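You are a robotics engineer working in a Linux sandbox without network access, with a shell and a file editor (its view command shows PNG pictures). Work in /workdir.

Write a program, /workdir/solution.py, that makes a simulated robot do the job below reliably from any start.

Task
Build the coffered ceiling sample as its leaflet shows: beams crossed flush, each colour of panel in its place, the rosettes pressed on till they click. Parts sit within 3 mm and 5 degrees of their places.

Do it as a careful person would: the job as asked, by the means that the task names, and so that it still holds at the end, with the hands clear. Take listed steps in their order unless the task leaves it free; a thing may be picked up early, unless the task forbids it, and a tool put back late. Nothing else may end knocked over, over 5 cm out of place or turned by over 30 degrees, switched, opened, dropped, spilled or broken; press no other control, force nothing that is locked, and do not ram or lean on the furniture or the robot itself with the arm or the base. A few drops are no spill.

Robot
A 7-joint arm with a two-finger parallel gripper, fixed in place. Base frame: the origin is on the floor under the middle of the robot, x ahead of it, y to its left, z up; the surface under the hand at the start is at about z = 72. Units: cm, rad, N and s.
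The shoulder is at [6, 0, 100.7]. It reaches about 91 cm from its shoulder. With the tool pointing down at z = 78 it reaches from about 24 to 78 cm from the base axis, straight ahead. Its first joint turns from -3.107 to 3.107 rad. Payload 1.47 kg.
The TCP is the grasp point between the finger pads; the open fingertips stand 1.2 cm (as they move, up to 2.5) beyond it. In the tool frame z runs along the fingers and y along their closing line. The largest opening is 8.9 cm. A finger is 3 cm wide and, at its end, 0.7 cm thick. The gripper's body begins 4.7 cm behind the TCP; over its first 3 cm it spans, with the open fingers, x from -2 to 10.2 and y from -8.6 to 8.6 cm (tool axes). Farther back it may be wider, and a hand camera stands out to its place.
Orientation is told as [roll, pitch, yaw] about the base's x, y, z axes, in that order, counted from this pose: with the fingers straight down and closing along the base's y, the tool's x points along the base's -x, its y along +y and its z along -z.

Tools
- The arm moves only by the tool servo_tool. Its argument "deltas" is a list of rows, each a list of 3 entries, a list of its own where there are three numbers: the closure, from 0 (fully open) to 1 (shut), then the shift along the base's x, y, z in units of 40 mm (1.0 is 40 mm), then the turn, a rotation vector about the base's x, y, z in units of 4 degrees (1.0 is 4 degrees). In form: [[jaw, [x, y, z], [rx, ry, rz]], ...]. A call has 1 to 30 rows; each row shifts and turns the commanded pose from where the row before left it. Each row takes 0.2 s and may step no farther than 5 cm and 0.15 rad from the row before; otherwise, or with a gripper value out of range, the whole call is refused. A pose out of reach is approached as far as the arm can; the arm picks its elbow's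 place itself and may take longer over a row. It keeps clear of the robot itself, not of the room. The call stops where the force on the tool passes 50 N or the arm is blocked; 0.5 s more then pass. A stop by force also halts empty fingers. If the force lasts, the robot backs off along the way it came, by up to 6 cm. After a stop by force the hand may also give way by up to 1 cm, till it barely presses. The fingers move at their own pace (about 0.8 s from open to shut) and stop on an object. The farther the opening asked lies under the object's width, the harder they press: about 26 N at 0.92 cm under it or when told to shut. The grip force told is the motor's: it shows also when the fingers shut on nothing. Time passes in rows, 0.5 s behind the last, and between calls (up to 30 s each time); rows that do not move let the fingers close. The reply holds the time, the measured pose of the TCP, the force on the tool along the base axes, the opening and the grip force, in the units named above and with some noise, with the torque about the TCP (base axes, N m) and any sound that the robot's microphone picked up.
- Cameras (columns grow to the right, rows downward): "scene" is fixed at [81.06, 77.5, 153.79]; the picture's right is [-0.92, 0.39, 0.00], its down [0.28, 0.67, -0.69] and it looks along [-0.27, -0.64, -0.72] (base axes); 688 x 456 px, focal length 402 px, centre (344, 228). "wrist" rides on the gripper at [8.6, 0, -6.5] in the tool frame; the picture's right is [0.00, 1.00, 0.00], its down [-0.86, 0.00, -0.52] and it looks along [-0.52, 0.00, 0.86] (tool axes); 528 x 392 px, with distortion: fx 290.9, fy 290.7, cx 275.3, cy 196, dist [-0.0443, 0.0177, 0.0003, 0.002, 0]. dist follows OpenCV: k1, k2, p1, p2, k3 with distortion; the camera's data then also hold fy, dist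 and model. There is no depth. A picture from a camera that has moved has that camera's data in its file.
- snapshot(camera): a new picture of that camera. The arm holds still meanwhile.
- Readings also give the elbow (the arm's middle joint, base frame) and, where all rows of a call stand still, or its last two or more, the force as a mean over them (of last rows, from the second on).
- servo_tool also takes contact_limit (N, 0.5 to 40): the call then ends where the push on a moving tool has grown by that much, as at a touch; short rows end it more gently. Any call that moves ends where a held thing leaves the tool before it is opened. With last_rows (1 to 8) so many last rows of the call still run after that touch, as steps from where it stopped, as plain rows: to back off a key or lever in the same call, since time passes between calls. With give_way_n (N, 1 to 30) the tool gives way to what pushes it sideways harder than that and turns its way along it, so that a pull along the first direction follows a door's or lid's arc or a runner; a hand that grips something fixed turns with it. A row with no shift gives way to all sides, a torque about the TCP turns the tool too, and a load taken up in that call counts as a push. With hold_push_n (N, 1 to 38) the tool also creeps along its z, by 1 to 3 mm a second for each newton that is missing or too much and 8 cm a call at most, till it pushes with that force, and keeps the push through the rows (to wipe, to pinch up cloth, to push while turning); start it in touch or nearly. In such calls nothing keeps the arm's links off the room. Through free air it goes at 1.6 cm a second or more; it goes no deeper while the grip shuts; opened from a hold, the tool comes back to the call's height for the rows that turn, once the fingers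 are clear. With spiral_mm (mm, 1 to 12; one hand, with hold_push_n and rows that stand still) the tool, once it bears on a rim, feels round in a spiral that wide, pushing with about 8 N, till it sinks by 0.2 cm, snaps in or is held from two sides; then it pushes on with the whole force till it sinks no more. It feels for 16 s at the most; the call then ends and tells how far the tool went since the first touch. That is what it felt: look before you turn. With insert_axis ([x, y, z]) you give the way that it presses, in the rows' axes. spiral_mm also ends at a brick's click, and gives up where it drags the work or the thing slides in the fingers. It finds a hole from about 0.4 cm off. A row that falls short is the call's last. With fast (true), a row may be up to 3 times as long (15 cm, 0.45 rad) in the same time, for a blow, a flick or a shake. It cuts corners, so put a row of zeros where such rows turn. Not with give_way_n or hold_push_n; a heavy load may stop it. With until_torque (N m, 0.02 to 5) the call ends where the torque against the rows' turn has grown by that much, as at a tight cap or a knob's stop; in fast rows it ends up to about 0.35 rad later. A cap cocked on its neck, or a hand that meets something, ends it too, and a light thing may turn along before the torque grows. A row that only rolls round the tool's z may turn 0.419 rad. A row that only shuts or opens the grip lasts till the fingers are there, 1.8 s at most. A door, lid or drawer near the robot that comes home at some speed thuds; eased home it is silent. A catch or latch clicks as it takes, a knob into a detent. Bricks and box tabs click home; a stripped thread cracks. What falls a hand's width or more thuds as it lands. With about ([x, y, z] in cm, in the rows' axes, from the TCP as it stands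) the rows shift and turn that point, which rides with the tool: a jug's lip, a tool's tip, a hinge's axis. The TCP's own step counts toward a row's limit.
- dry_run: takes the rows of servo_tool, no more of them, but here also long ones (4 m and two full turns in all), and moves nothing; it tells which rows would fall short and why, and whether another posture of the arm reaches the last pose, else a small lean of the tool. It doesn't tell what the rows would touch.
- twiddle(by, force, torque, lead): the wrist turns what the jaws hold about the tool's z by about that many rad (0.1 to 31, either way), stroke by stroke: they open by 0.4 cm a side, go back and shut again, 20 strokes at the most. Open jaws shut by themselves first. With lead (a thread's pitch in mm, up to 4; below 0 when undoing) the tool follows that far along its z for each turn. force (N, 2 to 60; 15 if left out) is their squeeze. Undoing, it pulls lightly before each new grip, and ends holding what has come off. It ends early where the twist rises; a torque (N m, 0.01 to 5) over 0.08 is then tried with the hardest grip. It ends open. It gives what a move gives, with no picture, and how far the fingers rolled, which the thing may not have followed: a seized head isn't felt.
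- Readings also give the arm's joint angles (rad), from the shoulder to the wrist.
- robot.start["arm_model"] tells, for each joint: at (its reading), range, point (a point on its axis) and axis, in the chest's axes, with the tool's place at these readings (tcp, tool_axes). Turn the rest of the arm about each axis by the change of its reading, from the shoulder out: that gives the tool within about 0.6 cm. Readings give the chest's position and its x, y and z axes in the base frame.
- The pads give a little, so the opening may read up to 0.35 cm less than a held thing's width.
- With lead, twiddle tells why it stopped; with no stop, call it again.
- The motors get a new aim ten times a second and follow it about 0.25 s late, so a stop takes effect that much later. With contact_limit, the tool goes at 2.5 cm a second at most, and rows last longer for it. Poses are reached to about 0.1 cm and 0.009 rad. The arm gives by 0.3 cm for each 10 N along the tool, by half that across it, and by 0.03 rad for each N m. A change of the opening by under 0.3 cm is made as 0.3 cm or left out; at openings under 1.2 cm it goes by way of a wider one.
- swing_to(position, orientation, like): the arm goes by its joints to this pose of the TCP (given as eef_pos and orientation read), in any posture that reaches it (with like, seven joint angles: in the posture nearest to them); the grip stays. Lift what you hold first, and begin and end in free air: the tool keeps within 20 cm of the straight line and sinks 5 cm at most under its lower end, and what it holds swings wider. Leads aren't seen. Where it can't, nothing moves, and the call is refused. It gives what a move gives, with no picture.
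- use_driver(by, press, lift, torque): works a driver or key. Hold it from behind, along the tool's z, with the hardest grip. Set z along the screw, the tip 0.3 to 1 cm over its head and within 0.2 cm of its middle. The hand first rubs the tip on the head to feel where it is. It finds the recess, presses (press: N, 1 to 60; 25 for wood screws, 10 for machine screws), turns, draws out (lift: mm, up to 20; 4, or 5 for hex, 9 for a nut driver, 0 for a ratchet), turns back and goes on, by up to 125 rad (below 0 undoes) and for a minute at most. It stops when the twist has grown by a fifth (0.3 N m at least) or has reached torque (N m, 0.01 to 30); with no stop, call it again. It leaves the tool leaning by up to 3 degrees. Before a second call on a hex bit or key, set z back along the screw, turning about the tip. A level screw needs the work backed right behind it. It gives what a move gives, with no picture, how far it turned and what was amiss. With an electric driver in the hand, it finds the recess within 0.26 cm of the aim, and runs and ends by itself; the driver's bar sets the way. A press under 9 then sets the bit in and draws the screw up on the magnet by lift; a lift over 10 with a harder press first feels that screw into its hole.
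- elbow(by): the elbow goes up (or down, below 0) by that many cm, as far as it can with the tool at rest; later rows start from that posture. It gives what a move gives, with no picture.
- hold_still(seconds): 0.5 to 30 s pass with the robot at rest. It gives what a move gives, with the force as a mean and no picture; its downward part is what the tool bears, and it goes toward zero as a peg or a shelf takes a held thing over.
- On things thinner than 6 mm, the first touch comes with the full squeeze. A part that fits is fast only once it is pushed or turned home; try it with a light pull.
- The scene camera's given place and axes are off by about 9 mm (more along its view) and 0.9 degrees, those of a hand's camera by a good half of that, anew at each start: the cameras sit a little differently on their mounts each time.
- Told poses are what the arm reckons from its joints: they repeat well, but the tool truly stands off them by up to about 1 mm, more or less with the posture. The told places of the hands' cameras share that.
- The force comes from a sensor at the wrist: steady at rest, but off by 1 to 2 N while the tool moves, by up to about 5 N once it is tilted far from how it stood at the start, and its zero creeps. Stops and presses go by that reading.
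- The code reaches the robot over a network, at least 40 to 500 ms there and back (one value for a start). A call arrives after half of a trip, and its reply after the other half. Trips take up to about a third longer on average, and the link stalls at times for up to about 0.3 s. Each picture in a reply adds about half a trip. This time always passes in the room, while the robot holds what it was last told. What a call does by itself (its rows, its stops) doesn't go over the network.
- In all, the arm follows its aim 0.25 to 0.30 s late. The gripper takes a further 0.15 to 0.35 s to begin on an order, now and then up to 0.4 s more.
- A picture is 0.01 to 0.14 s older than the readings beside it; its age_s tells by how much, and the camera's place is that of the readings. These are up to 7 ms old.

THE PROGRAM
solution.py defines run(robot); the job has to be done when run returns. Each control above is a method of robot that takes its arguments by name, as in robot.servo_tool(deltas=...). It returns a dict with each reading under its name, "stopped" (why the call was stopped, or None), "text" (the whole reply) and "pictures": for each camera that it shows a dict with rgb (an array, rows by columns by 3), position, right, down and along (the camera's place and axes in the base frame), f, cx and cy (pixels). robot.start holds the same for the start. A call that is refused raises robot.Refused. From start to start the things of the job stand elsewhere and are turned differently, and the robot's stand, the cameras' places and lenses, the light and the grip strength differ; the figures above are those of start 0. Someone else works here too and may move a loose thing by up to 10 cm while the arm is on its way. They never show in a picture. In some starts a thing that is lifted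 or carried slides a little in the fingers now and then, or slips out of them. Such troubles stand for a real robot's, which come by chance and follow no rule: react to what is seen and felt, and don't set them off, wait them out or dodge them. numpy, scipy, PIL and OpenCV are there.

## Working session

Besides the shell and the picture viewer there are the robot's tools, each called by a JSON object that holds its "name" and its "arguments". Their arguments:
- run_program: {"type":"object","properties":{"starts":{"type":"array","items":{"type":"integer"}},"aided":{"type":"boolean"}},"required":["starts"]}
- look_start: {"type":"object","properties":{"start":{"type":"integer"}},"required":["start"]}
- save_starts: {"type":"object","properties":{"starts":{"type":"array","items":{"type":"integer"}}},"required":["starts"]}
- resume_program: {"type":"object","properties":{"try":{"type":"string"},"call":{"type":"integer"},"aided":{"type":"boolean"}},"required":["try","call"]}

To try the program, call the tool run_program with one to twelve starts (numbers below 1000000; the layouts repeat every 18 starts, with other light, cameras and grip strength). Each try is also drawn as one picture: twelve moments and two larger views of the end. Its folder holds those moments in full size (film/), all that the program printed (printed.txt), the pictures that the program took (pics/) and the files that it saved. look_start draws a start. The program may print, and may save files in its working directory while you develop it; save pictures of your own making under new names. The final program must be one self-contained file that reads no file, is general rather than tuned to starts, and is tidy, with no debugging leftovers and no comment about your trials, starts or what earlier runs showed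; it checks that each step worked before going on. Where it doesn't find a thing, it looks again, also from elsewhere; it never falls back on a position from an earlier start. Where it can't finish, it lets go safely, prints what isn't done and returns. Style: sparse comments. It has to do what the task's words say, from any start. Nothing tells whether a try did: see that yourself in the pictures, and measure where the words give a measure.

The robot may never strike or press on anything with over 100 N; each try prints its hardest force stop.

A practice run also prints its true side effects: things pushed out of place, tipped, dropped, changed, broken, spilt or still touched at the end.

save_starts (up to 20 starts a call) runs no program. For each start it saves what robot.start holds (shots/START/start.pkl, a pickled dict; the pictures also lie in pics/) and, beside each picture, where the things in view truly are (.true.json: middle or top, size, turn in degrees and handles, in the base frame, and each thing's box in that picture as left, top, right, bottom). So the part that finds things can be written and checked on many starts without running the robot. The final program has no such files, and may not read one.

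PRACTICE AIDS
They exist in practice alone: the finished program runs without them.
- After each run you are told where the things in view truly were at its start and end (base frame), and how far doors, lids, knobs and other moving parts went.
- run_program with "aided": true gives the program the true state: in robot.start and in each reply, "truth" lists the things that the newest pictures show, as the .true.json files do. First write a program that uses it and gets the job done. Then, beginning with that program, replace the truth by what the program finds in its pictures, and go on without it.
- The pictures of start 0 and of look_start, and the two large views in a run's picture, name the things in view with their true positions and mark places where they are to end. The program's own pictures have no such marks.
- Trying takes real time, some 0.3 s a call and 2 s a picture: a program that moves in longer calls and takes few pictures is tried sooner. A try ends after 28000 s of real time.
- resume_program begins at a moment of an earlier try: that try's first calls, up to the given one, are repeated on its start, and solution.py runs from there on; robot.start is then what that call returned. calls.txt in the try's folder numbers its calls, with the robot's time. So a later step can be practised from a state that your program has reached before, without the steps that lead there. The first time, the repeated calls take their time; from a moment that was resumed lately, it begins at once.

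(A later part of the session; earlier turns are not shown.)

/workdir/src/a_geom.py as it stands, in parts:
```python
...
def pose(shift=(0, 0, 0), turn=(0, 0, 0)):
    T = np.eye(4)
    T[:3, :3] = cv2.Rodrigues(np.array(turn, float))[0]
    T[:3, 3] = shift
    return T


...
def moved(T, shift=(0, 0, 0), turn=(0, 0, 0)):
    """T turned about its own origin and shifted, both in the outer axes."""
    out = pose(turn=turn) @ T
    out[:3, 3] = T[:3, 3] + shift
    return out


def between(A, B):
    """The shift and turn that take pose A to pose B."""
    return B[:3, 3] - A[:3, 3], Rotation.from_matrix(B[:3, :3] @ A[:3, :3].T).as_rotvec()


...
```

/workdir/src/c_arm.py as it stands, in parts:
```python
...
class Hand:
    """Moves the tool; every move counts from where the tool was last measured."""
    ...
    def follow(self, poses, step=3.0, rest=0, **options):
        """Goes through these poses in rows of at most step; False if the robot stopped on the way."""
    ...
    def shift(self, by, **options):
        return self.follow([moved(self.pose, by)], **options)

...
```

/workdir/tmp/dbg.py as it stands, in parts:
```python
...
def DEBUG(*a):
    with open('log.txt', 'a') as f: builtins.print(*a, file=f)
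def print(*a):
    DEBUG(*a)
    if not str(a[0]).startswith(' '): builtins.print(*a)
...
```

```bash
cd /workdir; tmp/log.sh '011_*' | cut -c1-200
```

```text
== 011_start3
   58.07 5.043 73.99 ] leaflet [40.541 41.171 72.128
upper beam (+0, -5) t=151.8
   seen 0.0 [ 0.11 0.044 -0.002] [-0. -0. -0.024] tilt 0
   upper beam (+0, -5): the parts don't lie as they did
   seed brown [66.345 30.632 73.504] 8118 0.86 0.86 [65.027 29.923 73.472] [ 0. 0.002 -1. ]
upper beam (+0, -5) from [65.026 29.922 73.471] [ 0. 0. -1.] up None 173.8
upper beam (+0, +5) t=211.8
   down 0 [0.013 0.037 1.513] [-0.2 -0.1 0.4] True
   down 0.1 [-0.007 0.047 1.503] [1.6 0.1 0.6] True
   down 0.14 [ 0.003 -0.003 0.013] [ 0. -0.2 -0.1] True
rosette (-5, -5) t=641.8
   down [-0.035 0.027 0.646] [ 0.1 -0.1 0.5] True
   down [-0.035 -0.047 0.646] [0.1 0.1 0.3] True
   down [0.055 0.031 0.616] [ 0.3 -0.2 0.6] True
   down [0.021 0.007 0.656] [0.1 0.2 0.6] True
   down [-0.021 -0.063 0.606] [ 0.2 -0.2 0.6] True
   down [ 0.066 -0. 0.736] [-0.1 -0.1 0.4] True
rosette (+5, -5) t=754.2
   down [ 0.014 -0.012 0.628] [ 0.9 -0.2 0.2] True
rosette (+5, +5) t=898.0
   The ceiling sample is built.
== 011_start5
   58.086 5.036 74.027] leaflet [41.101 39.772 72.455
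lower beam (-5, +0) t=110.3
   down top [-0.01 -0.014 3.631] [ 0.1 -0.1 -1. ] True
upper beam (+0, -5) t=164.3
   held [0.654 0.871] [ 0.017 -0.051 0.136] [ 0.001 0.002 -0.001] SLID
   down 0 [ 0.043 -0.026 1.438] [-0.3 -0.5 0.4] True
   down 0.1 [ 0.073 -0.056 -0.032] [-0.2 -0.2 -0.1] True
gold panel (+0, +0) t=251.0
   held [0.506 0.864] [ 0.004 -0.03 0.917] [ 0.002 -0.007 -0.014] SLID
blue panel (+0, +9) t=293.3
   down top [-0.051 -0.041 2.884] [-0.3 -0.1 -0.6] True
white panel (+9, +9) t=484.8
   down top [-0.017 -0.017 2.86 ] [-0.8 -0.1 -0.1] True
   down top [0.036 0.016 3.094] [-0.9 -0.3 0. ] True
   down top [-0.036 0.002 3.114] [-0.5 -0.2 0. ] True
   down top [-0.013 0.063 3.034] [-1.1 -0.3 0.1] True
   down top [-0.027 -0.005 3.104] [-0.9 -0.3 0.2] True
   held [0.747 0.828] [0.016 0.014 0.132] [-0.002 0.001 -0.036] SLID
   down top [-0.013 -0.044 3.272] [-2.9 -0.9 0.8] True
   down top [ 0.033 -0.047 3.142] [-1.6 -3.7 0.1] True
   down 0 [ 0.096 -0.037 0.422] [-0.9 -0.2 0.1] True
   down 0.1 [ 0.036 -0.057 0.422] [-1. -0.5 1.1] True
   down 0.14 [ 0.036 -0.067 0.412] [-1. -0.4 0.9] True
   down 0.18 [ 0.066 -0.037 0.412] [-0.8 0.1 0.6] True
   down 0.22 [0.036 0.013 0.402] [-1.2 -0.7 0.8] True
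   down top [-0.067 -0.064 3.262] [-1.4 -0.7 -1. ] True
   held [0.577 0.841] [-0.037 0.016 0.388] [-0.004 -0.014 -0.004] SLID
   down top [ 0.078 -0.005 2.949] [-0.5 -0.2 -0.4] True
white panel (+9, -9) t=698.9
   held [0.694 0.859] [-0.011 0.033 0.227] [-0.002 -0.005 -0.028] SLID
   down top [-0.013 -0.065 2.881] [-0.6 -0.9 -0.2] True
rosette (+5, -5) t=829.1
   down [-0.001 -0.003 0.631] [ 0.8 -0.4 -1. ] True
rosette (+5, +5) t=929.1
   rosette (+5, +5): the arm can't carry the part there
   seated rosette (+5, +5) 0.0 [0. 0. 0.] [0. 0. 0.]
   seed gold [71.608 50.486 75.652] 527 0.68 0.64 [72.294 50.833 72.773] [-0.157 0.759 -0.632]
   rosette (+5, +5): the hand can't get at the part
   seated rosette (+5, +5) 0.0 [0. 0. 0.] [0. 0. 0.]
   seed gold [72.157 50.302 73.241] 485 0.68 0.7 [72.528 50.889 72.583] [0.031 0.117 0.993]
rosette (+5, +5) from [72.532 50.854 72.821] [0. 0. 1.] up [-0. -0. 1.] 984.9
   rosette (+5, +5): the arm can't carry the part there
   seated rosette (+5, +5) 0.0 [0. 0. 0.] [0. 0. 0.]
   seed gold [71.608 50.544 75.05 ] 473 0.7 0.62 [72.64 50.78 72.811] [-0.433 0.833 -0.345]
   rosette (+5, +5): the hand can't get at the part
   seated rosette (+5, +5) 0.0 [0. 0. 0.] [0. 0. 0.]
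   seed gold [71.712 50.355 77.05 ] 538 0.72 0.67 [72.515 50.958 73.046] [0.025 0.46 0.888]
rosette (+5, +5) from [72.584 50.824 72.833] [-0. -0. 1.] up [-0. -0. 1.] 1042.3
   rosette (+5, +5): the arm can't carry the part there
   seated rosette (+5, +5) 0.0 [0. 0. 0.] [0. 0. 0.]
   seed gold [72.463 50.347 72.679] 499 0.71 0.74 [72.615 50.849 72.643] [-0.043 0.157 0.987]
   rosette (+5, +5): the hand can't get at the part
   seated rosette (+5, +5) 0.0 [0. 0. 0.] [0. 0. 0.]
   seed gold [71.67 50.535 76.908] 514 0.69 0.71 [72.697 50.986 72.499] [-0.239 0.315 0.918]
rosette (+5, +5) from [72.653 50.833 72.827] [-0. 0. 1.] up [-0. -0. 1.] 1099.0
   rosette (+5, +5): the arm can't carry the part there
   seated rosette (+5, +5) 0.0 [0. 0. 0.] [0. 0. 0.]
   seed gold [71.966 50.827 72.842] 487 0.7 0.75 [72.485 51.045 72.869] [-0.017 0.835 0.55 ]
   rosette (+5, +5): the hand can't get at the part
   seated rosette (+5, +5) 0.0 [0. 0. 0.] [0. 0. 0.]
   seed gold [71.978 51.278 73.141] 500 0.69 0.56 [72.482 50.998 72.975] [0.516 0.856 0.026]
rosette (+5, +5) from [72.686 50.884 72.818] [ 0. -0. 1.] up [-0. -0. 1.] 1156.2
   rosette (+5, +5): the arm can't carry the part there
   seated rosette (+5, +5) 0.0 [0. 0. 0.] [0. 0. 0.]
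   seed gold [72.474 50.557 73.348] 456 0.7 0.64 [72.825 50.78 72.972] [-0.55 0.721 -0.421]
   rosette (+5, +5): the hand can't get at the part
   seated rosette (+5, +5) 0.0 [0. 0. 0.] [0. 0. 0.]
   seed gold [71.609 50.487 75.775] 495 0.71 0.0 [72.591 50.975 72.938] [-0.888 -0.457 -0.047]
rosette (+5, +5) from [72.784 50.898 72.804] [-0. 0. 1.] up [-0. -0. 1.] 1213.0
   rosette (+5, +5): the arm can't carry the part there
   seated rosette (+5, +5) 0.0 [0. 0. 0.] [0. 0. 0.]
   seed gold [72.836 51.259 74.985] 514 0.7 0.71 [72.868 50.905 72.704] [0.086 0.012 0.996]
   rosette (+5, +5): the hand can't get at the part
   seated rosette (+5, +5) 0.0 [0. 0. 0.] [0. 0. 0.]
   seed gold [72.671 51.456 74.791] 513 0.68 0.7 [72.855 50.922 72.599] [0.001 0.133 0.991]
   Giving up: the rosette (+5, +5) won't go in
   Not done: rosette (+5, +5)
== 011_start6
   58.014 4.95 73.944] leaflet [40.676 41.17 72.188
lower beam (+5, +0) t=43.7
   down top [-0.039 -0.001 3.688] [-0.5 0.2 0.1] True
   down top [0.027 0.032 3.717] [-0.7 0. 0.2] True
   down top [-0.012 0.072 3.687] [-0.1 0.6 0.3] True
   down top [-0.013 0.032 3.737] [-0.5 0.2 0.2] True
upper beam (+0, -5) t=162.9
   down 0 [ 0.023 -0.031 1.506] [0.4 0.1 0.4] True
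   down 0.1 [ 0.013 -0.021 1.476] [1.7 0.2 0.7] True
   down 0.14 [ 0.013 -0.011 1.456] [1. 0. 1.] True
   down 0.18 [ 0.083 -0.021 0.026] [-0.4 -0.1 0.8] True
upper beam (+0, +5) t=215.1
   down 0 [ 0.078 -0.023 1.49 ] [-0.1 -0.2 0.4] True
   down 0.1 [ 0.078 -0.013 0.01 ] [-0.2 -0.2 0.2] True
blue panel (-9, +0) t=358.6
   held [0.697 0.779] [-0.068 -0.09 0.174] [-0.006 0. 0.004] SLID
rosette (-5, -5) t=607.7
   down [-0.027 0.043 0.706] [ 0.7 -0.2 -0.5] True
   down [0.053 0.005 0.626] [ 0.3 -0.7 -0.3] True
   down [ 0.072 -0.018 0.706] [ 0.6 -0.3 0.1] True
   down [0.044 0.043 0.616] [ 0.5 -0.7 0. ] True
   down [ 0.041 -0.046 0.676] [ 0.4 -0.5 -0.1] True
   down [0.018 0.02 0.596] [-0.1 -0.4 -0.6] True
   down [-0.003 0.026 0.746] [-0.2 -0.3 -0.2] True
   down [-0.001 -0.032 0.746] [-0.1 -0.3 -0.2] True
   down [-0.034 -0.021 0.676] [ 0.2 -0.6 -0.2] True
   down [0.003 0.005 0.666] [ 0.2 -0.3 -0.2] True
   down [0.052 0.012 0.726] [ 0. 0. -0.3] True
   down [0.024 0.063 0.696] [ 0.3 -0.1 -0.2] True
   down [0.011 0.044 0.746] [-0.2 -0.3 -0.1] True
rosette (-5, -5) t=736.1
   down [-0.022 -0.008 0.669] [ 0.3 -0.4 0. ] True
   down [0.038 0.051 0.719] [ 0. -0.4 -0.4] True
   down [ 0.018 -0.017 0.699] [ 0.3 -0.2 0.3] True
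rosette (+5, +5) t=886.9
   down [0.053 0.01 0.712] [ 0.7 -0.1 -0.3] True
   The ceiling sample is built.
== 011_start7
   58.037 5.038 74.003] leaflet [40.671 41.217 72.24
upper beam (+0, -5) t=142.5
   down 0 [ 0.039 -0.032 2.077] [-0.2 0.6 -0.7] True
   down 0.1 [ 0.019 -0.022 1.447] [-1. 0.4 0.4] True
   down 0.14 [ 0.009 -0.022 -0.013] [-0.2 0.4 0.1] True
upper beam (+0, +5) t=187.4
   down top [-0.016 -0.033 2.994] [-0.3 0.4 0.4] True
   down top [ 0.018 -0.017 3.021] [-0.4 0.3 0.5] True
blue panel (-9, +0) t=349.3
   blue panel (-9, +0): the fingers didn't get hold of the part
   seated blue panel (-9, +0) 0.0 [ 0.207 -0.319 -0.002] [ 0.003 -0. -0.031]
   seed blue [ 60.757 -43.758 76.718] 6849 0.8 0.0 [ 58.868 -44.353 72.973] [ 0.608 -0.691 0.392]
blue panel (-9, +0) from [ 69.565 -38.556 73.831] [0. 0. 1.] up None 375.0
white panel (-9, -9) t=562.1
   down top [0.033 0.026 3.036] [ 0. 0.8 -0.4] True
rosette (-5, -5) t=610.1
   down [0.032 0.024 0.689] [ 0.2 0.5 -0.3] True
rosette (-5, +5) t=729.1
   down [ 0.022 -0.005 0.653] [ 0.8 -0.1 -0.4] True
   down [-0.014 -0.012 0.723] [-0.2 0.3 -0.4] True
   down [0.078 0.013 0.723] [0.5 0.4 0. ] True
   down [0.045 0.002 0.713] [-0.4 0.6 -0.3] True
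   down [ 0.009 -0.051 0.783] [ 0.3 0.2 -0.3] True
   down [-0.029 0.028 0.753] [-0.1 0.3 -0.5] True
   down [-0.037 0.032 0.873] [-0.2 0.5 -0.4] True
   down [ 0.035 -0.024 0.843] [ 0. 0.7 -0.7] True
   down [ 0.069 -0.056 0.773] [-0.3 0.5 -0.6] True
   down [0.02 0.005 0.803] [-0.2 0.4 -0.4] True
   down [0.044 0.035 0.813] [-0.1 0.4 0. ] True
   down [-0.018 0.087 0.713] [-0.2 0.7 0.2] True
   down [ 0.042 -0.006 0.803] [-0.3 0.5 -0.4] True
rosette (-5, +5) t=885.3
   down [0.017 0.022 0.686] [ 0. 0.6 -0.5] True
   down [0.009 0.004 0.716] [-0.1 0.5 -0.3] True
   down [-0.004 0.02 0.736] [ 0.7 0.5 -0.3] True
   down [ 0.02 -0.01 0.686] [ 0.2 0.5 -0.5] True
   down [-0.005 -0.016 0.716] [ 0.2 0. -0.7] True
   down [-0.006 0.007 0.696] [-0.3 0.6 -0.5] True
   down [0.031 0.027 0.796] [ 0.1 0.1 -0.4] True
   down [0.043 0.045 0.626] [ 0.6 1.1 -1.1] True
   down [0.012 0.059 0.786] [ 0.1 0.5 -0.3] True
   down [-0.009 0.003 0.786] [ 0.1 0.7 -0.6] True
   down [-0.046 -0.029 0.796] [ 0. 0.4 -0.5] True
   down [-0.082 -0.021 0.786] [ 0.3 0.5 -0.6] True
   down [-0.013 -0.014 0.776] [ 0.3 0.8 -0.5] True
rosette (+5, +5) t=1072.6
   The ceiling sample is built.
== 011_start8
   57.977 4.995 74.047] leaflet [40.489 41.171 71.995
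lower beam (+5, +0) t=45.0
   down top [ 0.042 -0.029 3.543] [ 2.1 1. -2.1] True
upper beam (+0, -5) t=161.4
   down 0 [ 0.04 -0.001 1.495] [0. 0.2 0. ] True
   down 0.1 [0.03 0.019 0.005] [0.2 0.3 1. ] True
blue panel (+9, +0) t=322.6
   down top [-0.017 0.045 2.84 ] [-0.1 0.2 -0.3] True
   down top [0.068 0.046 3.003] [-0.2 0.3 0.1] True
   down top [0.097 0.003 2.873] [-0.2 0. 0.7] True
   down top [ 0.024 -0.001 2.823] [0.4 0.3 0.2] True
   down top [-0.009 0.06 2.993] [0.3 0. 0.5] True
   down top [0.005 0.005 2.963] [-0.5 -0.3 0.1] True
   down top [0.039 0.047 3.033] [ 0. -0.3 1.1] True
white panel (-9, -9) t=650.6
   down top [-0.017 0.024 2.985] [1. 0. 1.] True
rosette (+5, +5) t=877.7
   down [ 0.082 -0.032 0.645] [0. 0.3 1.3] True
   The ceiling sample is built.
== 011_start9
   57.917 5.011 73.97 ] leaflet [40.603 41.156 72.266
lower beam (+5, +0) t=42.9
   held [0.806 0.894] [-0.129 0.008 0.163] [-0.004 -0.004 -0.003] SLID
lower beam (-5, +0) t=102.0
   lower beam (-5, +0): the fingers didn't get hold of the part
   seed brown [55.083 30.928 73.143] 9199 0.81 0.82 [56.753 31.502 73.414] [-0.003 -0.014 1. ]
lower beam (-5, +0) from [56.752 31.514 73.414] [-0. -0. 1.] up None 127.8
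   lower beam (-5, +0): the fingers didn't get hold of the part
   seed brown [66.639 32.346 73.885] 9086 0.82 0.82 [56.738 31.506 73.418] [0.002 0.013 1. ]
lower beam (-5, +0) from [56.737 31.515 73.412] [-0. -0. 1.] up None 154.8
upper beam (+0, -5) t=192.6
   down top [-0.012 -0.029 3.02 ] [0. 0.6 0.6] True
   down 0 [0.002 0.021 2.111] [-0.7 0.4 -0.4] True
   down 0.1 [-0.018 0.031 1.491] [0.6 1. 0.2] True
   down 0.14 [-0.018 0.001 -0.019] [0.3 0.6 0.3] True
upper beam (+0, +5) t=255.3
   down 0 [-0.059 -0.019 1.431] [ 0.2 1. -0.3] True
   down 0.1 [ 0.021 -0.009 0.001] [-0.3 0.9 0.2] True
gold panel (+0, +0) t=296.2
   held [0.676 0.838] [0.044 0.015 0.142] [-0.001 -0.007 -0.039] SLID
rosette (-5, -5) t=614.9
   down [-0.04 -0.002 0.585] [0.4 1.6 0.2] True
   down [-0.02 -0.01 0.675] [0.1 1.4 0.5] True
   down [0.069 0.007 0.685] [-0.1 1.3 1.3] True
   down [0.011 0.058 0.705] [-0.2 1.6 0.8] True
   down [0.008 0.018 0.725] [-0.6 1.1 0.6] True
   down [0.016 0.006 0.735] [-0.5 1.2 0.9] True
   down [0.084 0. 0.685] [-0.1 1. 0.8] True
   down [0.037 0.053 0.675] [0. 1.5 1.1] True
   down [ 0.042 -0.016 0.755] [-0.6 1.5 0.5] True
   down [ 0.041 -0.008 0.805] [-0.3 1. 0.7] True
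   down [0.019 0.025 0.815] [0.1 1.4 0.5] True
   down [-0.006 0.008 0.795] [-0.6 0.8 0.4] True
   down [ 0.036 -0.042 0.755] [-0.4 1.1 0.8] True
rosette (+5, -5) t=807.7
   held [0.746 0.84 ] [ 0.039 -0.005 -0.085] [ 0. -0.268 0.003] SLID
   rosette (+5, -5): the arm can't carry the part there
   seed gold [57.996 39.88 74.016] 299 0.66 0.0 [57.749 40.176 72.65 ] [-0.963 0.247 0.109]
rosette (+5, -5) from [58.076 40.024 72.727] [-0. 0. 1.] up None 868.5
   down [-0.027 0.036 0.621] [0.1 0.5 0.3] True
   down [ 0.054 -0.057 0.721] [-0.7 1. 0.7] True
   down [0.043 0.009 0.671] [0.6 0.9 0.6] True
   down [-0.009 0.026 0.661] [-0.3 0.8 0.7] True
   down [-0.014 -0.044 0.601] [0.3 0.1 0.6] True
   down [-0.016 0.029 0.711] [-0.2 0.2 0.7] True
   down [ 0.042 -0.017 0.671] [-0.4 1. 0.8] True
   down [-0.003 -0.005 0.781] [-0.3 0.4 1. ] True
   down [-0.03 -0.043 0.671] [-0.1 0.7 0.4] True
   down [-0.026 -0.04 0.771] [-0.8 0.5 0.7] True
   down [-0.077 0.002 0.771] [-0.4 0.5 0.3] True
   down [-0.033 0.046 0.781] [-0.3 0.7 0.6] True
   down [-0. -0.004 0.771] [-0.2 0.5 1. ] True
rosette (+5, +5) t=1082.2
   The ceiling sample is built.
```

```bash
cd /workdir && cat tmp/t10.py; cat tmp/mont.py; grep -n -A45 'rosette (-5, -5) from' runs/011_start6/log.txt | cut -c1-220 | head -70
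```

```text
from off import *
import off
items=[]
for run in sorted(glob.glob('../runs/010_*')):
    for r in load(os.path.basename(run)):
        if r['part'] is not None and r['things'][r['part']][0]=='ROSETTE':
            vs,p,o=restore(r); items.append((r['tag'],vs,p,o,run))
out=[]
for run in sorted(glob.glob('../runs/010_*'))[1:]:
    for tag in('take','held','placed'):
        t,vs,p,o,_=[i for i in items if i[0]==tag and i[4]==run][0]; out.append(overlay(vs[0],[p],5,40))
mont([out[i] for i in(0,1,2,4,6,7,8,5)],'a.png',4)
import cv2,numpy as np,sys
def mont(ims,out,cols=2,sc=1):
    ims=[cv2.imread(i) if isinstance(i,str) else i for i in ims]
    h=max(i.shape[0] for i in ims);w=max(i.shape[1] for i in ims)
    ims=[cv2.copyMakeBorder(i,0,h-i.shape[0],0,w-i.shape[1],0) for i in ims]
    while len(ims)%cols: ims.append(ims[0]*0)
    m=np.vstack([np.hstack(ims[i:i+cols]) for i in range(0,len(ims),cols)])
    cv2.imwrite(out,cv2.resize(m,None,fx=sc,fy=sc,interpolation=cv2.INTER_CUBIC if sc>=1 else cv2.INTER_AREA))
if __name__=='__main__':
    mont(sys.argv[4:],sys.argv[1],int(sys.argv[2]),float(sys.argv[3]))
94:rosette (-5, -5) from [76.339 45.784 72.754] [0. 0. 1.] up [-0.  0.  1.] 583.2
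95-    seen 0.79 [-0.028  0.06   0.   ] [ 0.     0.    -0.005] tilt 40
96-    grip 2.41 [-0.101  0.033  0.076] [ 2.1  0.7 -0.6]
97-    held [0.829 0.825] [ 0.092 -0.074  0.009] [ 0.    -0.     0.008] | [ 0.083 -0.053  0.059] [ 0.002  0.033 -0.035] 
98-    rests 0.76 [62.017 34.106 72.744] [0. 0. 1.]
99:rosette (-5, -5) from [62.017 34.106 72.744] [0. 0. 1.] up None 607.7
100-    seen 0.71 [ 0.025 -0.045 -0.004] [ 0.    -0.     0.137] tilt 0
101-    grip 2.41 [ 0.018  0.033 -0.016] [ 0.1 -0.2 -0.5]
102-    held [0.774 0.775] [-0.048 -0.098 -0.006] [-0.001 -0.001 -0.001] | [-0.157 -0.088  0.158] [-0.007  0.021  0.005] 
103-    down [-0.027  0.043  0.706] [ 0.7 -0.2 -0.5] True
104-    held [0.785 0.794] [-0.046 -0.084 -0.006] [ 0.    -0.    -0.001] | [-0.355 -0.107 -0.006] [-0.002 -0.633 -0.007] 
105-    down [0.053 0.005 0.626] [ 0.3 -0.7 -0.3] True
106-    down [ 0.072 -0.018  0.706] [ 0.6 -0.3  0.1] True
107-    down [0.044 0.043 0.616] [ 0.5 -0.7  0. ] True
108-    down [ 0.041 -0.046  0.676] [ 0.4 -0.5 -0.1] True
109-    held [0.752 0.789] [-0.099 -0.045 -0.002] [-0.001  0.001 -0.002] | [-0.109 -0.047  0.068] [-0.004  0.034  0.001] 
110-    down [0.018 0.02  0.596] [-0.1 -0.4 -0.6] True
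111-    down [-0.003  0.026  0.746] [-0.2 -0.3 -0.2] True
112-    down [-0.001 -0.032  0.746] [-0.1 -0.3 -0.2] True
113-    down [-0.034 -0.021  0.676] [ 0.2 -0.6 -0.2] True
114-    held [0.758 0.757] [-0.131 -0.052  0.001] [-0.     0.001  0.004] | [-0.153 -0.067  0.078] [-0.002  0.035  0.018] 
115-    down [0.003 0.005 0.666] [ 0.2 -0.3 -0.2] True
116-    down [0.052 0.012 0.726] [ 0.   0.  -0.3] True
117-    down [0.024 0.063 0.696] [ 0.3 -0.1 -0.2] True
118-    down [0.011 0.044 0.746] [-0.2 -0.3 -0.1] True
119-    held [0.838 0.795] [-0.157 -0.036 -0.01 ] [-0.001 -0.001  0.003] | [-0.402 -0.042  0.348] [-0.004  0.046  0.007] 
120-    rests 0.78 [ 59.942 -17.992  72.744] [-0. -0.  1.]
121:rosette (-5, -5) from [ 59.942 -17.992  72.744] [-0. -0.  1.] up None 736.1
122-    seen 0.76 [ 0.008  0.03  -0.002] [-0.    -0.     0.193] tilt 0
123-    grip 2.41 [-0.006 -0.048 -0.049] [-0.1 -0.5 -0.3]
124-    held [0.774 0.753] [ 0.031 -0.054 -0.002] [-0.     0.    -0.003] | [-0.123 -0.052  0.242] [ 0.001  0.039 -0.039] 
125-    down [-0.022 -0.008  0.669] [ 0.3 -0.4  0. ] True
126-    held [0.776 0.779] [ 0.017 -0.065 -0.001] [-0.     0.    -0.004] | [-0.279 -0.058  0.443] [-0.002  0.06  -0.005] 
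127-    down [0.038 0.051 0.719] [ 0.  -0.4 -0.4] True
128-    down [ 0.018 -0.017  0.699] [ 0.3 -0.2  0.3] True
129-    down [-0.022  0.032  0.319] [ 0.5  0.3 -0.7] False
130-    press [53.37  0.27 79.69] [ 0.1  0.  -0.2]
131-    press [53.42  0.27 79.67] [-0.4 -0.1  2.9]
132-      ! 790.6 [53.37, 0.31, 79.58] 2.41 ['heard: snap']
133-    press [53.37  0.31 79.58] [-2.8 -0.4  6.7]
134-    seated rosette (-5, -5) 0.68 [-0.002 -0.013  0.002] [ 0.    -0.003 -0.001]
135-rosette (+5, -5) from [68.415 49.317 72.756] [0. 0. 1.] up [-0.  0.  1.] 795.9
136-    seen 0.76 [ 0.011  0.102 -0.   ] [ 0.     0.    -0.314] tilt 25
137-    grip 2.41 [ 0.032 -0.011 -0.032] [1.6 1.1 0.3]
138-    held [0.795 0.851] [-0.035 -0.105  0.003] [-0.     0.001 -0.016] | [ 0.007 -0.068 -0.096] [ 0.    -0.232  0.004] 
139-    rests 0.79 [57.875 40.161 72.752] [-0. -0.  1.]
140-rosette (+5, -5) from [57.875 40.161 72.752] [-0. -0.  1.] up None 818.9
141-    seen 0.76 [ 0.038 -0.073 -0.001] [ 0.    -0.    -0.255] tilt 0
142-    grip 2.41 [-0.046  0.031  0.061] [ 0.1  0.2 -0.5]
143-    held [0.733 0.717] [-0.006 -0.058 -0.005] [-0.001 -0.001  0.   ] | [-0.304 -0.076  0.432] [-0.005  0.048  0.005] 
144-    down [ 0.028 -0.034  0.448] [ 0.4  0.4 -0.7] False
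145-    press [62.66  0.27 79.86] [0.2 0.  0. ]
146-    press [62.71  0.27 79.84] [0.2 0.3 3.1]
147-      ! 845.5 [62.67, 0.29, 79.74] 2.41 ['heard: snap']
148-    press [62.67  0.29 79.74] [-0.4  0.6  7.8]
149-    seated rosette (+5, -5) 0.68 [-0.011  0.004  0.001] [-0.001  0.001  0.002]
150-rosette (-5, +5) from [44.637 49.272 72.743] [-0.  0.  1.] up None 850.6
151-    seen 0.8 [-0.022 -0.044 -0.008] [ 0.    -0.     0.252] tilt 0
152-    grip 2.48 [ 0.049 -0.032  0.008] [ 0.3  0.  -0.4]
153-    held [0.773 0.82 ] [-0.003 -0.079 -0.007] [ 0.    -0.001  0.001] | [-0.114 -0.073 -0.113] [ 0.001 -0.566 -0.011] 
154-    down [ 0.013 -0.022  0.521] [ 0.5 -0.1 -0.7] True
155-    press [53.36  9.45 79.93] [ 0.4 -0.1 -0.7]
156-    press [53.4   9.48 79.77] [ 0.  -0.4  2.3]
157-    press [53.43  9.5  79.76] [-0.4 -1.1  4.9]
158-    press [53.43  9.51 79.74] [-2.6 -0.9 10.4]
159-      ! 882.1 [53.41, 9.49, 79.57] 2.48 ['heard: snap']
160-    press [53.41  9.49 79.57] [-2.9 -1.2 11.1]
161-    seated rosette (-5, +5) 0.73 [-0.015  0.035  0.001] [ 0.001 -0.001 -0.003]
162-rosette (+5, +5) from [53.832 51.969 72.796] [0. 0. 1.] up None 886.9
163-    seen 0.74 [-0.012  0.094 -0.01 ] [ 0.    -0.    -0.029] tilt 0
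```

```bash
cd /workdir && grep -B6 -A3 "didn't get hold" runs/011_start[79]/log.txt | cut -c1-250
```

```text
runs/011_start7/log.txt-    held [0.802 0.817] [-0.009 -0.024 -0.006] [ 0.001 -0.001 -0.003] | [-0.005 -0.03  -0.028] [ 0.005 -0.007 -0.002] 
runs/011_start7/log.txt-    down 0 [0.005 0.071 0.041] [ 0.1  0.3 -0.1] True
runs/011_start7/log.txt-    seated blue panel (+9, +0) 0.8 [-0.03   0.094 -0.001] [-0.002 -0.006  0.   ]
runs/011_start7/log.txt-blue panel (-9, +0) from [ 57.817 -37.422  73.833] [-0.  0.  1.] up None 349.3
runs/011_start7/log.txt-    seen 0.83 [ 0.04  -0.072  0.022] [ 0.     0.    -0.003] tilt 0
runs/011_start7/log.txt-    grip 0.0 [-0.056 -0.054  0.063] [ 0.   0.3 -0.3]
runs/011_start7/log.txt:blue panel (-9, +0): the fingers didn't get hold of the part
runs/011_start7/log.txt-    seated blue panel (-9, +0) 0.0 [ 0.207 -0.319 -0.002] [ 0.003 -0.    -0.031]
runs/011_start7/log.txt-   seed blue [ 60.757 -43.758  76.718] 6849 0.8 0.0 [ 58.868 -44.353  72.973] [ 0.608 -0.691  0.392]
runs/011_start7/log.txt-blue panel (-9, +0) from [ 69.565 -38.556  73.831] [0. 0. 1.] up None 375.0
--
runs/011_start9/log.txt-    grip 2.01 [-0.022  0.018 -0.034] [0.8 1.1 1.5]
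runs/011_start9/log.txt-    held [0.806 0.894] [-0.076  0.007  0.031] [-0.    -0.011 -0.003] | [-0.129  0.008  0.163] [-0.004 -0.004 -0.003] SLID
runs/011_start9/log.txt-    down 0 [ 0.034 -0.008 -0.025] [0.2 0.4 0.4] True
runs/011_start9/log.txt-    seated lower beam (+5, +0) 0.86 [ 0.021  0.025 -0.003] [ 0.     0.003 -0.002]
runs/011_start9/log.txt-lower beam (-5, +0) from [56.721 31.5   73.44 ] [ 0. -0.  1.] up None 102.0
runs/011_start9/log.txt-    seen 0.88 [0.029 0.04  0.014] [-0.    -0.     0.001] tilt 0
runs/011_start9/log.txt:lower beam (-5, +0): the fingers didn't get hold of the part
runs/011_start9/log.txt-   seed brown [55.083 30.928 73.143] 9199 0.81 0.82 [56.753 31.502 73.414] [-0.003 -0.014  1.   ]
runs/011_start9/log.txt-lower beam (-5, +0) from [56.752 31.514 73.414] [-0. -0.  1.] up None 127.8
runs/011_start9/log.txt-    seen 0.88 [0.003 0.015 0.013] [-0.     0.    -0.001] tilt 0
runs/011_start9/log.txt:lower beam (-5, +0): the fingers didn't get hold of the part
runs/011_start9/log.txt-   seed brown [66.639 32.346 73.885] 9086 0.82 0.82 [56.738 31.506 73.418] [0.002 0.013 1.   ]
runs/011_start9/log.txt-lower beam (-5, +0) from [56.737 31.515 73.412] [-0. -0.  1.] up None 154.8
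runs/011_start9/log.txt-    seen 0.78 [ 0.027  0.041 -0.002] [-0.    -0.     0.001] tilt 0
```

```bash
cd /workdir && python3 - <<'E'
import re
for run,t0,t1 in(('011_start6',615,645),('011_start7',735,765),('011_start9',622,650)):
    print(run)
    for l in open(f'runs/{run}/calls.txt'):
        m=re.findall(r'[\d.]+',l)
        if len(m)>1 and t0<float(m[1])<t1: print('  ',l.strip()[:170])
E
head -3 runs/011_start6/calls.txt | cut -c1-200
```

```text
011_start6
   385 615.5 s servo_tool
   386 617.2 s servo_tool
   387 618.8 s servo_tool
   388 619.9 s servo_tool
   389 623.7 s servo_tool
   390 623.7 s snapshot
   391 625.5 s servo_tool
   392 626.6 s servo_tool
   393 627.4 s servo_tool
   394 628.2 s servo_tool
   395 629.0 s servo_tool
   396 629.8 s servo_tool
   397 630.6 s servo_tool
   398 631.4 s servo_tool
   399 634.5 s servo_tool
   400 635.3 s servo_tool
   401 636.3 s servo_tool
   402 637.3 s servo_tool
   403 637.4 s snapshot
   404 639.2 s servo_tool
   405 640.2 s servo_tool
   406 641.0 s servo_tool
   407 641.8 s servo_tool
   408 642.6 s servo_tool
   409 643.5 s servo_tool
   410 644.2 s servo_tool
011_start7
   444 736.0 s servo_tool
   445 738.5 s servo_tool
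   446 740.2 s servo_tool
   447 741.9 s servo_tool
   448 743.1 s servo_tool
   449 747.4 s servo_tool
   450 747.5 s snapshot
   451 749.5 s servo_tool
   452 750.6 s servo_tool
   453 751.5 s servo_tool
   454 752.4 s servo_tool
   455 753.3 s servo_tool
   456 754.2 s servo_tool
   457 755.1 s servo_tool
   458 756.0 s servo_tool
   459 759.1 s servo_tool
   460 760.0 s servo_tool
   461 761.2 s servo_tool
   462 762.2 s servo_tool
   463 762.4 s snapshot
   464 764.1 s servo_tool
011_start9
   371 622.7 s servo_tool
   372 625.3 s servo_tool
   373 627.1 s servo_tool
   374 628.6 s servo_tool
   375 629.8 s servo_tool
   376 634.9 s servo_tool
   377 635.0 s snapshot
   378 637.0 s servo_tool
   379 638.0 s servo_tool
   380 638.9 s servo_tool
   381 639.8 s servo_tool
   382 640.6 s servo_tool
   383 641.5 s servo_tool
   384 642.4 s servo_tool
   385 643.3 s servo_tool
   386 646.5 s servo_tool
   387 647.3 s servo_tool
   388 648.4 s servo_tool
   389 649.5 s servo_tool
   390 649.6 s snapshot
1 1.4 s servo_tool
2 4.9 s swing_to
3 7.4 s swing_to
```

```bash
cd /workdir && cat > solution.py <<'E'
import numpy as np
def show(tag,r):
    extra=[l for l in r['text'].split('\n') if l.split(':')[0] not in ('time_s','eef_pos','orientation','wrist_force','ft_torque','gripper_width','grip_force','joint angles','elbow','chest position','chest axes',"joints allow a turn about the tool's z of")]
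    print(tag,r['time_s'],r['eef_pos'],r['wrist_force'],r['gripper_width'],extra)
def run(robot):
    show('start',robot.start)
    robot.snapshot(camera='wrist')
    still=[[1,[0,0,0],[0,0,0]]]
    show('spiral',robot.servo_tool(deltas=still*2,hold_push_n=4,spiral_mm=4))
    robot.snapshot(camera='wrist')
    show('still',robot.servo_tool(deltas=still*3))
E
```

```text
(no output)
```

{"name": "resume_program", "arguments": {"try": "011_start6", "call": 398}}

```text
start 6: the program ran to its end; ended at 641 s after 4 calls; force stops 0; side effects: cf rosette0 is still touched; picture: runs/012_start6/film.png
truly, at the start (base frame, cm): ceiling beam middle [60.1, 25.1, 73.5], turned -180.0 degrees; ceiling beam middle [60.1, 30.6, 73.5], turned -175.0 degrees; ceiling beam middle [64.3, 36.4, 73.5], turned -176.0 degrees; ceiling beam middle [57.6, 42.7, 73.5], turned 178.0 degrees; coffer panel middle [72.5, -18.0, 73.8], turned 88.0 degrees; coffer panel middle [67.0, -26.9, 73.8], turned 87.0 degrees; coffer panel middle [75.6, -38.7, 73.8], turned 61.0 degrees; coffer panel middle [57.2, -17.3, 73.8], turned 82.0 degrees; coffer panel middle [57.4, -27.6, 73.8], turned 87.0 degrees; coffer panel middle [59.2, -41.3, 73.8], turned 104.0 degrees; coffer panel middle [46.7, -15.7, 73.8], turned 83.0 degrees; coffer panel middle [41.5, -27.3, 73.8], turned 101.0 degrees; coffer panel middle [43.7, -38.3, 73.8], turned 114.0 degrees; rosette middle [76.3, 45.8, 72.8], turned 94.0 degrees; rosette middle [53.7, 52.0, 72.8], turned 101.0 degrees; rosette middle [68.4, 49.4, 72.8], turned 100.0 degrees
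truly, at the end (base frame, cm): ceiling beam middle [62.6, 5.0, 75.5], turned -90.0 degrees; ceiling beam middle [53.4, 5.0, 75.5], turned -90.0 degrees; ceiling beam middle [58.0, 0.4, 75.5], turned -180.0 degrees; ceiling beam middle [58.0, 9.6, 75.5], turned -180.0 degrees; coffer panel middle [58.0, 5.0, 75.8], turned 89.0 degrees; coffer panel middle [67.2, -4.2, 75.8], turned 90.0 degrees; coffer panel middle [58.0, -4.3, 75.8], turned 90.0 degrees; coffer panel middle [67.2, 14.2, 75.8], turned 90.0 degrees; coffer panel middle [57.9, 14.2, 75.8], turned 90.0 degrees; coffer panel middle [48.8, 4.9, 75.8], turned -180.0 degrees; coffer panel middle [48.8, 14.3, 75.8], turned 90.0 degrees; coffer panel middle [67.1, 5.0, 75.8], turned 90.0 degrees; coffer panel middle [48.9, -4.3, 75.8], turned -180.0 degrees; rosette middle [53.4, 0.4, 77.9], turned 71.0 degrees; rosette middle [53.7, 52.0, 72.8], turned 101.0 degrees; rosette middle [68.4, 49.4, 72.8], turned 100.0 degrees
start 631.4 [53.26, 0.4, 80.64] [0.4, -0.4, -0.8] 2.41 []
spiral 639.2 [53.43, 0.35, 79.7] [0.4, -0.7, 0.3] 2.41 ['mean force: [1.06, -1.26, 2.62]', 'the tool went since the first touch: [0.09, 0.0, 0.0]', 'stopped in row 2: it sank and bears again, or is held from two sides; the commanded pose is now the measured one']
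still 640.5 [53.44, 0.33, 79.7] [0.1, -0.3, 0.1] 2.41 ['mean force: [-0.14, -0.3, 0.39]']
```

{"name": "resume_program", "arguments": {"try": "011_start7", "call": 458}}

```text
start 7: the program ran to its end; ended at 765 s after 4 calls; force stops 0; side effects: cf rosette3 is still touched; picture: runs/013_start7/film.png
truly, at the start (base frame, cm): 
truly, at the end (base frame, cm): ceiling beam middle [62.6, 5.0, 75.5], turned -90.0 degrees; ceiling beam middle [53.4, 5.0, 75.5], turned -90.0 degrees; ceiling beam middle [58.0, 0.4, 75.5], turned -180.0 degrees; ceiling beam middle [58.0, 9.6, 75.5], turned -180.0 degrees; coffer panel middle [58.1, 5.1, 75.8], turned 90.0 degrees; coffer panel middle [67.1, -4.1, 75.8], turned 90.0 degrees; coffer panel middle [48.8, 5.0, 75.8], turned -180.0 degrees; coffer panel middle [67.1, 14.2, 75.8], turned 90.0 degrees; coffer panel middle [58.0, 14.2, 75.8], turned 90.0 degrees; coffer panel middle [58.0, -4.3, 75.8], turned 90.0 degrees; coffer panel middle [48.8, 14.3, 75.8], turned 90.0 degrees; coffer panel middle [67.2, 5.1, 75.8], turned 180.0 degrees; coffer panel middle [48.8, -4.2, 75.8], turned -180.0 degrees; rosette middle [57.1, 52.7, 72.8], turned 102.0 degrees; rosette middle [62.6, 0.4, 77.8], turned 71.0 degrees; rosette middle [53.4, 0.4, 77.8], turned 59.0 degrees
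start 756.0 [53.36, 9.65, 80.7] [-0.3, 0.3, -0.9] 2.4 []
spiral 763.4 [53.42, 9.6, 79.83] [0.3, 0.4, 0.5] 2.4 ['mean force: [0.07, -0.09, 2.39]', 'the tool went since the first touch: [-0.07, -0.07, -0.01]', 'stopped in row 2: it sank and bears again, or is held from two sides; the commanded pose is now the measured one']
still 764.9 [53.43, 9.59, 79.83] [0.1, 0.6, 0.0] 2.4 ['mean force: [0.1, 0.66, 0.09]']
```

{"name": "resume_program", "arguments": {"try": "011_start9", "call": 385}}

```text
start 9: the program ran to its end; ended at 650 s after 4 calls; force stops 0; side effects: cf rosette1 is still touched; picture: runs/014_start9/film.png
truly, at the start (base frame, cm): ceiling beam middle [56.6, 25.2, 73.5], turned 177.0 degrees; ceiling beam middle [56.8, 31.5, 73.5], turned 180.0 degrees; ceiling beam middle [66.0, 35.3, 73.5], turned -180.0 degrees; ceiling beam middle [55.8, 40.7, 73.5], turned 178.0 degrees; coffer panel middle [68.1, -17.1, 73.8], turned 80.0 degrees; coffer panel middle [69.3, -26.7, 73.8], turned 96.0 degrees; coffer panel middle [69.9, -40.4, 73.8], turned 96.0 degrees; coffer panel middle [57.5, -16.6, 73.8], turned 95.0 degrees; coffer panel middle [57.3, -26.8, 73.8], turned 96.0 degrees; coffer panel middle [58.8, -39.1, 73.8], turned 62.0 degrees; coffer panel middle [47.6, -16.6, 73.8], turned 100.0 degrees; coffer panel middle [42.6, -27.0, 73.8], turned 95.0 degrees; coffer panel middle [45.3, -39.4, 73.8], turned 95.0 degrees; rosette middle [68.2, 47.6, 72.8], turned 108.0 degrees; rosette middle [60.6, 47.8, 72.8], turned 87.0 degrees; rosette middle [52.1, 51.7, 72.8], turned 102.0 degrees
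truly, at the end (base frame, cm): 
start 643.3 [53.07, 0.38, 80.82] [-0.2, 1.1, 0.6] 2.48 []
spiral 648.6 [53.18, 0.46, 79.82] [0.4, 1.3, 1.1] 2.48 ['mean force: [-0.89, 2.21, 3.51]', 'the tool went since the first touch: [-0.02, 0.04, -0.1]', 'heard: snap', 'stopped in row 2: it sank and bears again, or is held from two sides; the commanded pose is now the measured one']
still 650.1 [53.18, 0.46, 79.82] [0.0, 1.1, 1.3] 2.48 ['mean force: [0.08, 1.09, 1.3]']
```

```bash
cd /workdir && cat > solution.py <<'E'
import numpy as np
def show(tag,r):
    extra=[l.replace('; the commanded pose is now the measured one','').replace('the tool went since the first touch','went').replace('stopped in row 2: it sank and bears again, or is held from two sides','OK') for l in r['text'].split('\n') if l.split(':')[0] not in ('time_s','eef_pos','orientation','wrist_force','ft_torque','gripper_width','grip_force','joint angles','elbow','chest position','chest axes',"joints allow a turn about the tool's z of",'mean force','stops so far')]
    print(tag,r['time_s'],r['eef_pos'],r['gripper_width'],*extra)
def run(robot):
    still=[[1,[0,0,0],[0,0,0]]]
    def go(r,p): return robot.servo_tool(deltas=[[1,((np.array(p)-r['eef_pos'])/4/2).tolist(),[0,0,0]]]*2)
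    r=robot.servo_tool(deltas=still*2,hold_push_n=4,spiral_mm=4); show('first',r)
    c=np.array(r['eef_pos'])
    for o in [(.15,0),(0,.15),(-.15,0),(0,-.15),(.25,0),(0,.25),(-.25,0),(0,-.25),(.25,.25),(-.25,-.25)]:
        r=go(r,np.array(r['eef_pos'])+(0,0,1.8)); r=go(r,c+(*o,1.6)); r=go(r,c+(*o,1.4)); r=go(r,c+(*o,1.2)); s=np.array(r['eef_pos'])-c
        r=robot.servo_tool(deltas=still*2,hold_push_n=4,spiral_mm=4); show(str(s[:2].round(2)),r)
        robot.snapshot(camera='wrist')
        if 'snap' in r['text']: break
E
```

```text
(no output)
```

{"name": "resume_program", "arguments": {"try": "011_start7", "call": 458}}

```text
start 7: the program ran to its end; ended at 870 s after 61 calls; force stops 0; side effects: cf rosette3 is still touched; picture: runs/015_start7/film.png
truly, at the start (base frame, cm): 
truly, at the end (base frame, cm): ceiling beam middle [62.6, 5.0, 75.5], turned -90.0 degrees; ceiling beam middle [53.4, 5.0, 75.5], turned -90.0 degrees; ceiling beam middle [58.0, 0.4, 75.5], turned -180.0 degrees; ceiling beam middle [58.0, 9.6, 75.5], turned -180.0 degrees; coffer panel middle [58.1, 5.1, 75.8], turned 90.0 degrees; coffer panel middle [67.1, -4.1, 75.8], turned 90.0 degrees; coffer panel middle [48.8, 5.0, 75.8], turned -180.0 degrees; coffer panel middle [67.1, 14.2, 75.8], turned 90.0 degrees; coffer panel middle [58.0, 14.2, 75.8], turned 90.0 degrees; coffer panel middle [58.0, -4.3, 75.8], turned 90.0 degrees; coffer panel middle [48.8, 14.3, 75.8], turned 90.0 degrees; coffer panel middle [67.2, 5.1, 75.8], turned 180.0 degrees; coffer panel middle [48.8, -4.2, 75.8], turned -180.0 degrees; rosette middle [57.1, 52.7, 72.8], turned 102.0 degrees; rosette middle [62.6, 0.4, 77.8], turned 71.0 degrees; rosette middle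 [53.4, 0.4, 77.8], turned 59.0 degrees
first 763.3 [53.41, 9.6, 79.83] 2.4 went: [-0.08, -0.07, -0.01] OK
[0.15 0.06] 772.8 [53.54, 9.64, 79.84] 2.4 went: [-0.04, 0.02, -0.56] OK
[0.01 0.15] 781.4 [53.49, 9.67, 79.83] 2.4 went: [-0.01, -0.02, -0.49] OK
[-0.21  0.06] 791.3 [53.42, 9.63, 79.79] 2.4 went: [0.16, -0.03, -0.67] OK
[ 0.   -0.24] 800.1 [53.45, 9.57, 79.8] 2.4 went: [-0.01, 0.04, -0.52] OK
[0.31 0.04] 810.4 [53.44, 9.68, 79.77] 2.4 went: [-0.27, 0.08, -0.67] OK
[0.01 0.21] 821.2 [53.46, 9.66, 79.76] 2.4 went: [-0.04, -0.21, -0.66] OK
[-0.32 -0.07] 834.1 [53.43, 9.6, 79.7] 2.4 went: [0.26, 0.04, -0.71] OK
[ 0.01 -0.28] 845.6 [53.43, 9.64, 79.63] 2.4 went: [-0.06, 0.34, -0.68] OK
[0.25 0.23] 856.0 [53.47, 9.68, 79.63] 2.4 went: [-0.26, -0.16, -0.67] OK
[-0.22 -0.24] 870.0 [53.45, 9.61, 79.57] 2.4 went: [0.26, 0.26, -0.7] OK
```

```bash
cd /workdir && cat src/a_geom.py src/c_arm.py > solution.py && cat >> solution.py <<'E'
EXTRA=DEBUG=lambda *a:None
np.set_printoptions(precision=2,suppress=True,linewidth=200)
def run(robot):
    h=Hand(robot); T0=h.pose
    def res(T): s,t=between(T,h.pose); return '(%d %d %d|%d %d %d)'%(*np.round(s*100),*np.round(t*1000))
    for gain,gt,opt in((.8,.7,dict(contact_limit=8)),(.8,0,dict(contact_limit=8)),(.5,.3,dict(contact_limit=8)),(1,0,{}),(0,0,{})):
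        for o in((1,1,1),(-1,0,1.5)):
            T=moved(T0,o); h.follow([moved(T,(2,-1,3),(0,0,.2))]); h.follow([moved(T,1*Z)]); h.follow([T],step=.3,contact_limit=4); out=[res(T)]
            for _ in range(6):
                s,t=between(h.pose,T); h.follow([moved(h.pose,gain*s,gt*t)],**opt); out.append(res(T))
            h.shift(-.7*Z,step=.08,contact_limit=2.5); out.append('down '+res(moved(T,-.7*Z)))
            print(gain,gt,*out)
E
```

```text
(no output)
```

{"name": "resume_program", "arguments": {"try": "011_start7", "call": 458}}

```text
start 7: the program ran to its end; ended at 875 s after 100 calls; force stops 0; side effects: none; picture: runs/016_start7/film.png
truly, at the start (base frame, cm): 
truly, at the end (base frame, cm): 
0.8 0.7 (-2 7 -4|1 -1 -5) (6 1 -5|1 -1 4) (0 -8 8|2 -2 4) (-2 8 -8|1 -1 -5) (-1 -8 6|2 -2 -6) (-2 9 -8|-6 6 4) (4 2 8|2 -2 4) down (3 -4 0|1 0 4)
0.8 0.7 (-1 2 -10|-2 3 -2) (-3 2 -1|4 -3 -1) (-3 2 -1|4 -3 -1) (7 -4 1|-2 3 9) (-2 3 0|-1 3 -2) (-1 3 2|-1 3 -2) (8 -6 1|6 -2 -2) down (2 -7 -1|4 -3 -2)
0.8 0 (-1 -1 -4|-1 3 4) (0 0 -1|-1 3 4) (0 0 -1|-1 3 4) (0 0 -1|-1 3 4) (-1 -1 10|0 1 4) (0 0 -2|-1 3 4) (1 0 -1|-1 3 4) down (1 -1 0|-1 3 4)
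0.8 0 (0 5 3|0 -4 0) (-5 2 -4|0 -4 0) (9 0 5|0 -4 0) (-7 -3 -9|0 -4 0) (4 5 5|0 -4 0) (1 -8 5|0 -4 0) (0 4 -4|1 -6 0) down (1 3 -1|0 -4 0)
0.5 0.3 (7 7 7|3 2 2) (-2 0 8|3 2 4) (-1 -1 -4|3 2 4) (-1 -1 -3|3 2 4) (-1 -1 -2|-5 -5 -5) (-2 0 -2|-3 -5 -5) (5 10 5|3 2 4) down (6 4 0|3 2 4)
0.5 0.3 (-5 -1 -11|-2 1 -4) (-4 -1 0|-2 1 -4) (-4 -1 -1|-2 1 -4) (2 7 1|-2 0 5) (-7 0 -2|-2 0 5) (10 1 1|-2 0 5) (-4 1 0|3 7 -5) down (-2 0 -6|3 7 -3)
1 0 (9 1 9|-2 -2 0) (-1 -8 0|-2 -2 0) (4 4 -5|-2 -2 0) (-3 -5 -2|-2 -2 0) (5 6 6|-2 -2 0) (-2 -5 -4|-2 -2 0) (-2 -4 -4|-2 -2 0) down (1 3 -2|-2 -2 0)
1 0 (3 -3 0|1 1 -3) (4 -3 3|1 -1 -3) (-5 5 -8|1 -1 -3) (2 -2 3|1 -1 -3) (1 -1 3|1 -1 -3) (1 -1 3|1 -1 -3) (-7 5 -9|1 -1 -3) down (-4 5 -6|1 1 -3)
0 0 (5 4 -5|0 -1 7) (5 3 -2|0 -1 7) (5 3 -3|0 -1 7) (5 3 -3|0 -1 7) (5 3 -3|0 -1 7) (5 4 -3|0 -1 7) (5 3 -3|0 -1 7) down (7 4 -9|0 -1 7)
0 0 (2 8 3|0 0 2) (2 8 6|0 0 2) (3 7 5|0 0 2) (2 7 5|0 0 2) (2 8 5|0 0 2) (3 7 5|0 0 2) (2 7 5|0 0 2) down (2 5 3|0 0 2)
```

```bash
cd /workdir && python3 - <<'E'
import re
for run,t0,t1 in(('011_start8',45,75),('011_start8',165,195),('011_start8',325,352)):
    print(run, ' | '.join(l.strip().replace(' s servo_tool','') for l in open(f'runs/{run}/calls.txt') if t0<float(l.split()[1])<t1))
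E
```

```text
011_start8 32 45.3 s snapshot | 33 69.6 s swing_to | 34 71.5 | 35 71.8 s snapshot | 36 73.8
011_start8 89 165.3 s swing_to | 90 166.5 | 91 166.7 s snapshot | 92 168.7 | 93 171.2 | 94 173.0 | 95 174.8 | 96 176.1 | 97 180.1 | 98 180.3 s snapshot | 99 183.1 | 100 184.3 | 101 185.3 | 102 186.2 | 103 187.2 | 104 188.2 | 105 189.2 | 106 190.2 | 107 193.3
011_start8 181 325.3 s swing_to | 182 326.7 | 183 326.9 s snapshot | 184 328.8 | 185 331.4 | 186 333.3 | 187 335.1 | 188 336.4 | 189 340.8 | 190 341.0 s snapshot | 191 343.6 | 192 344.8 | 193 345.7 | 194 346.7 | 195 347.7 | 196 348.7 | 197 349.7 | 198 350.6
```

```bash
cd /workdir && sed -n 36,56p runs/011_start8/calls.txt | tr '\n' '|' ; cat src/a_geom.py src/c_arm.py > solution.py && cat >> solution.py <<'E'
EXTRA=DEBUG=lambda *a:None
np.set_printoptions(precision=2,suppress=True,linewidth=200)
def txt(r):
    return ' '.join(l.replace('; the commanded pose is now the measured one','').replace('the tool went since the first touch','went').replace('stopped in row 2: it sank and bears again, or is held from two sides','OK') for l in r['text'].split('\n') if l.split(':')[0] not in ('time_s','eef_pos','orientation','wrist_force','ft_torque','gripper_width','grip_force','joint angles','elbow','chest position','chest axes',"joints allow a turn about the tool's z of",'stops so far'))
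def run(robot):
    h=Hand(robot); T0=h.pose; seat=T0[2,3]-3.28
    for o in [(0,0),(.2,0),(0,.2),(-.2,0),(0,-.2),(.2,.2),(-.2,-.2)]:
        h.follow([moved(T0,(*o,0))])
        for k in range(3):
            t=h.reading['time_s']; h.follow([],rest=2,hold_push_n=2.5,spiral_mm=3)
            print(o,k,round(h.reading['time_s']-t),h.pose[:3,3]-T0[:3,3]+3.28*Z,txt(h.reading))
            if h.pose[2,3]<seat+.25: break
        robot.snapshot(camera='wrist')
        h.shift((T0[2,3]+.2-h.pose[2,3])*Z,step=.5)
        if h.width<1: break
E
```

```text
36 73.8 s servo_tool|37 76.3 s servo_tool|38 78.1 s servo_tool|39 79.7 s servo_tool|40 81.6 s servo_tool|41 85.6 s servo_tool|42 85.8 s snapshot|43 88.2 s servo_tool|44 89.4 s servo_tool|45 90.4 s servo_tool|46 91.4 s servo_tool|47 92.4 s servo_tool|48 93.4 s servo_tool|49 94.4 s servo_tool|50 95.3 s servo_tool|51 98.0 s servo_tool|52 99.0 s servo_tool|53 100.2 s servo_tool|54 101.6 s servo_tool|55 101.8 s snapshot|56 104.2 s servo_tool|
```

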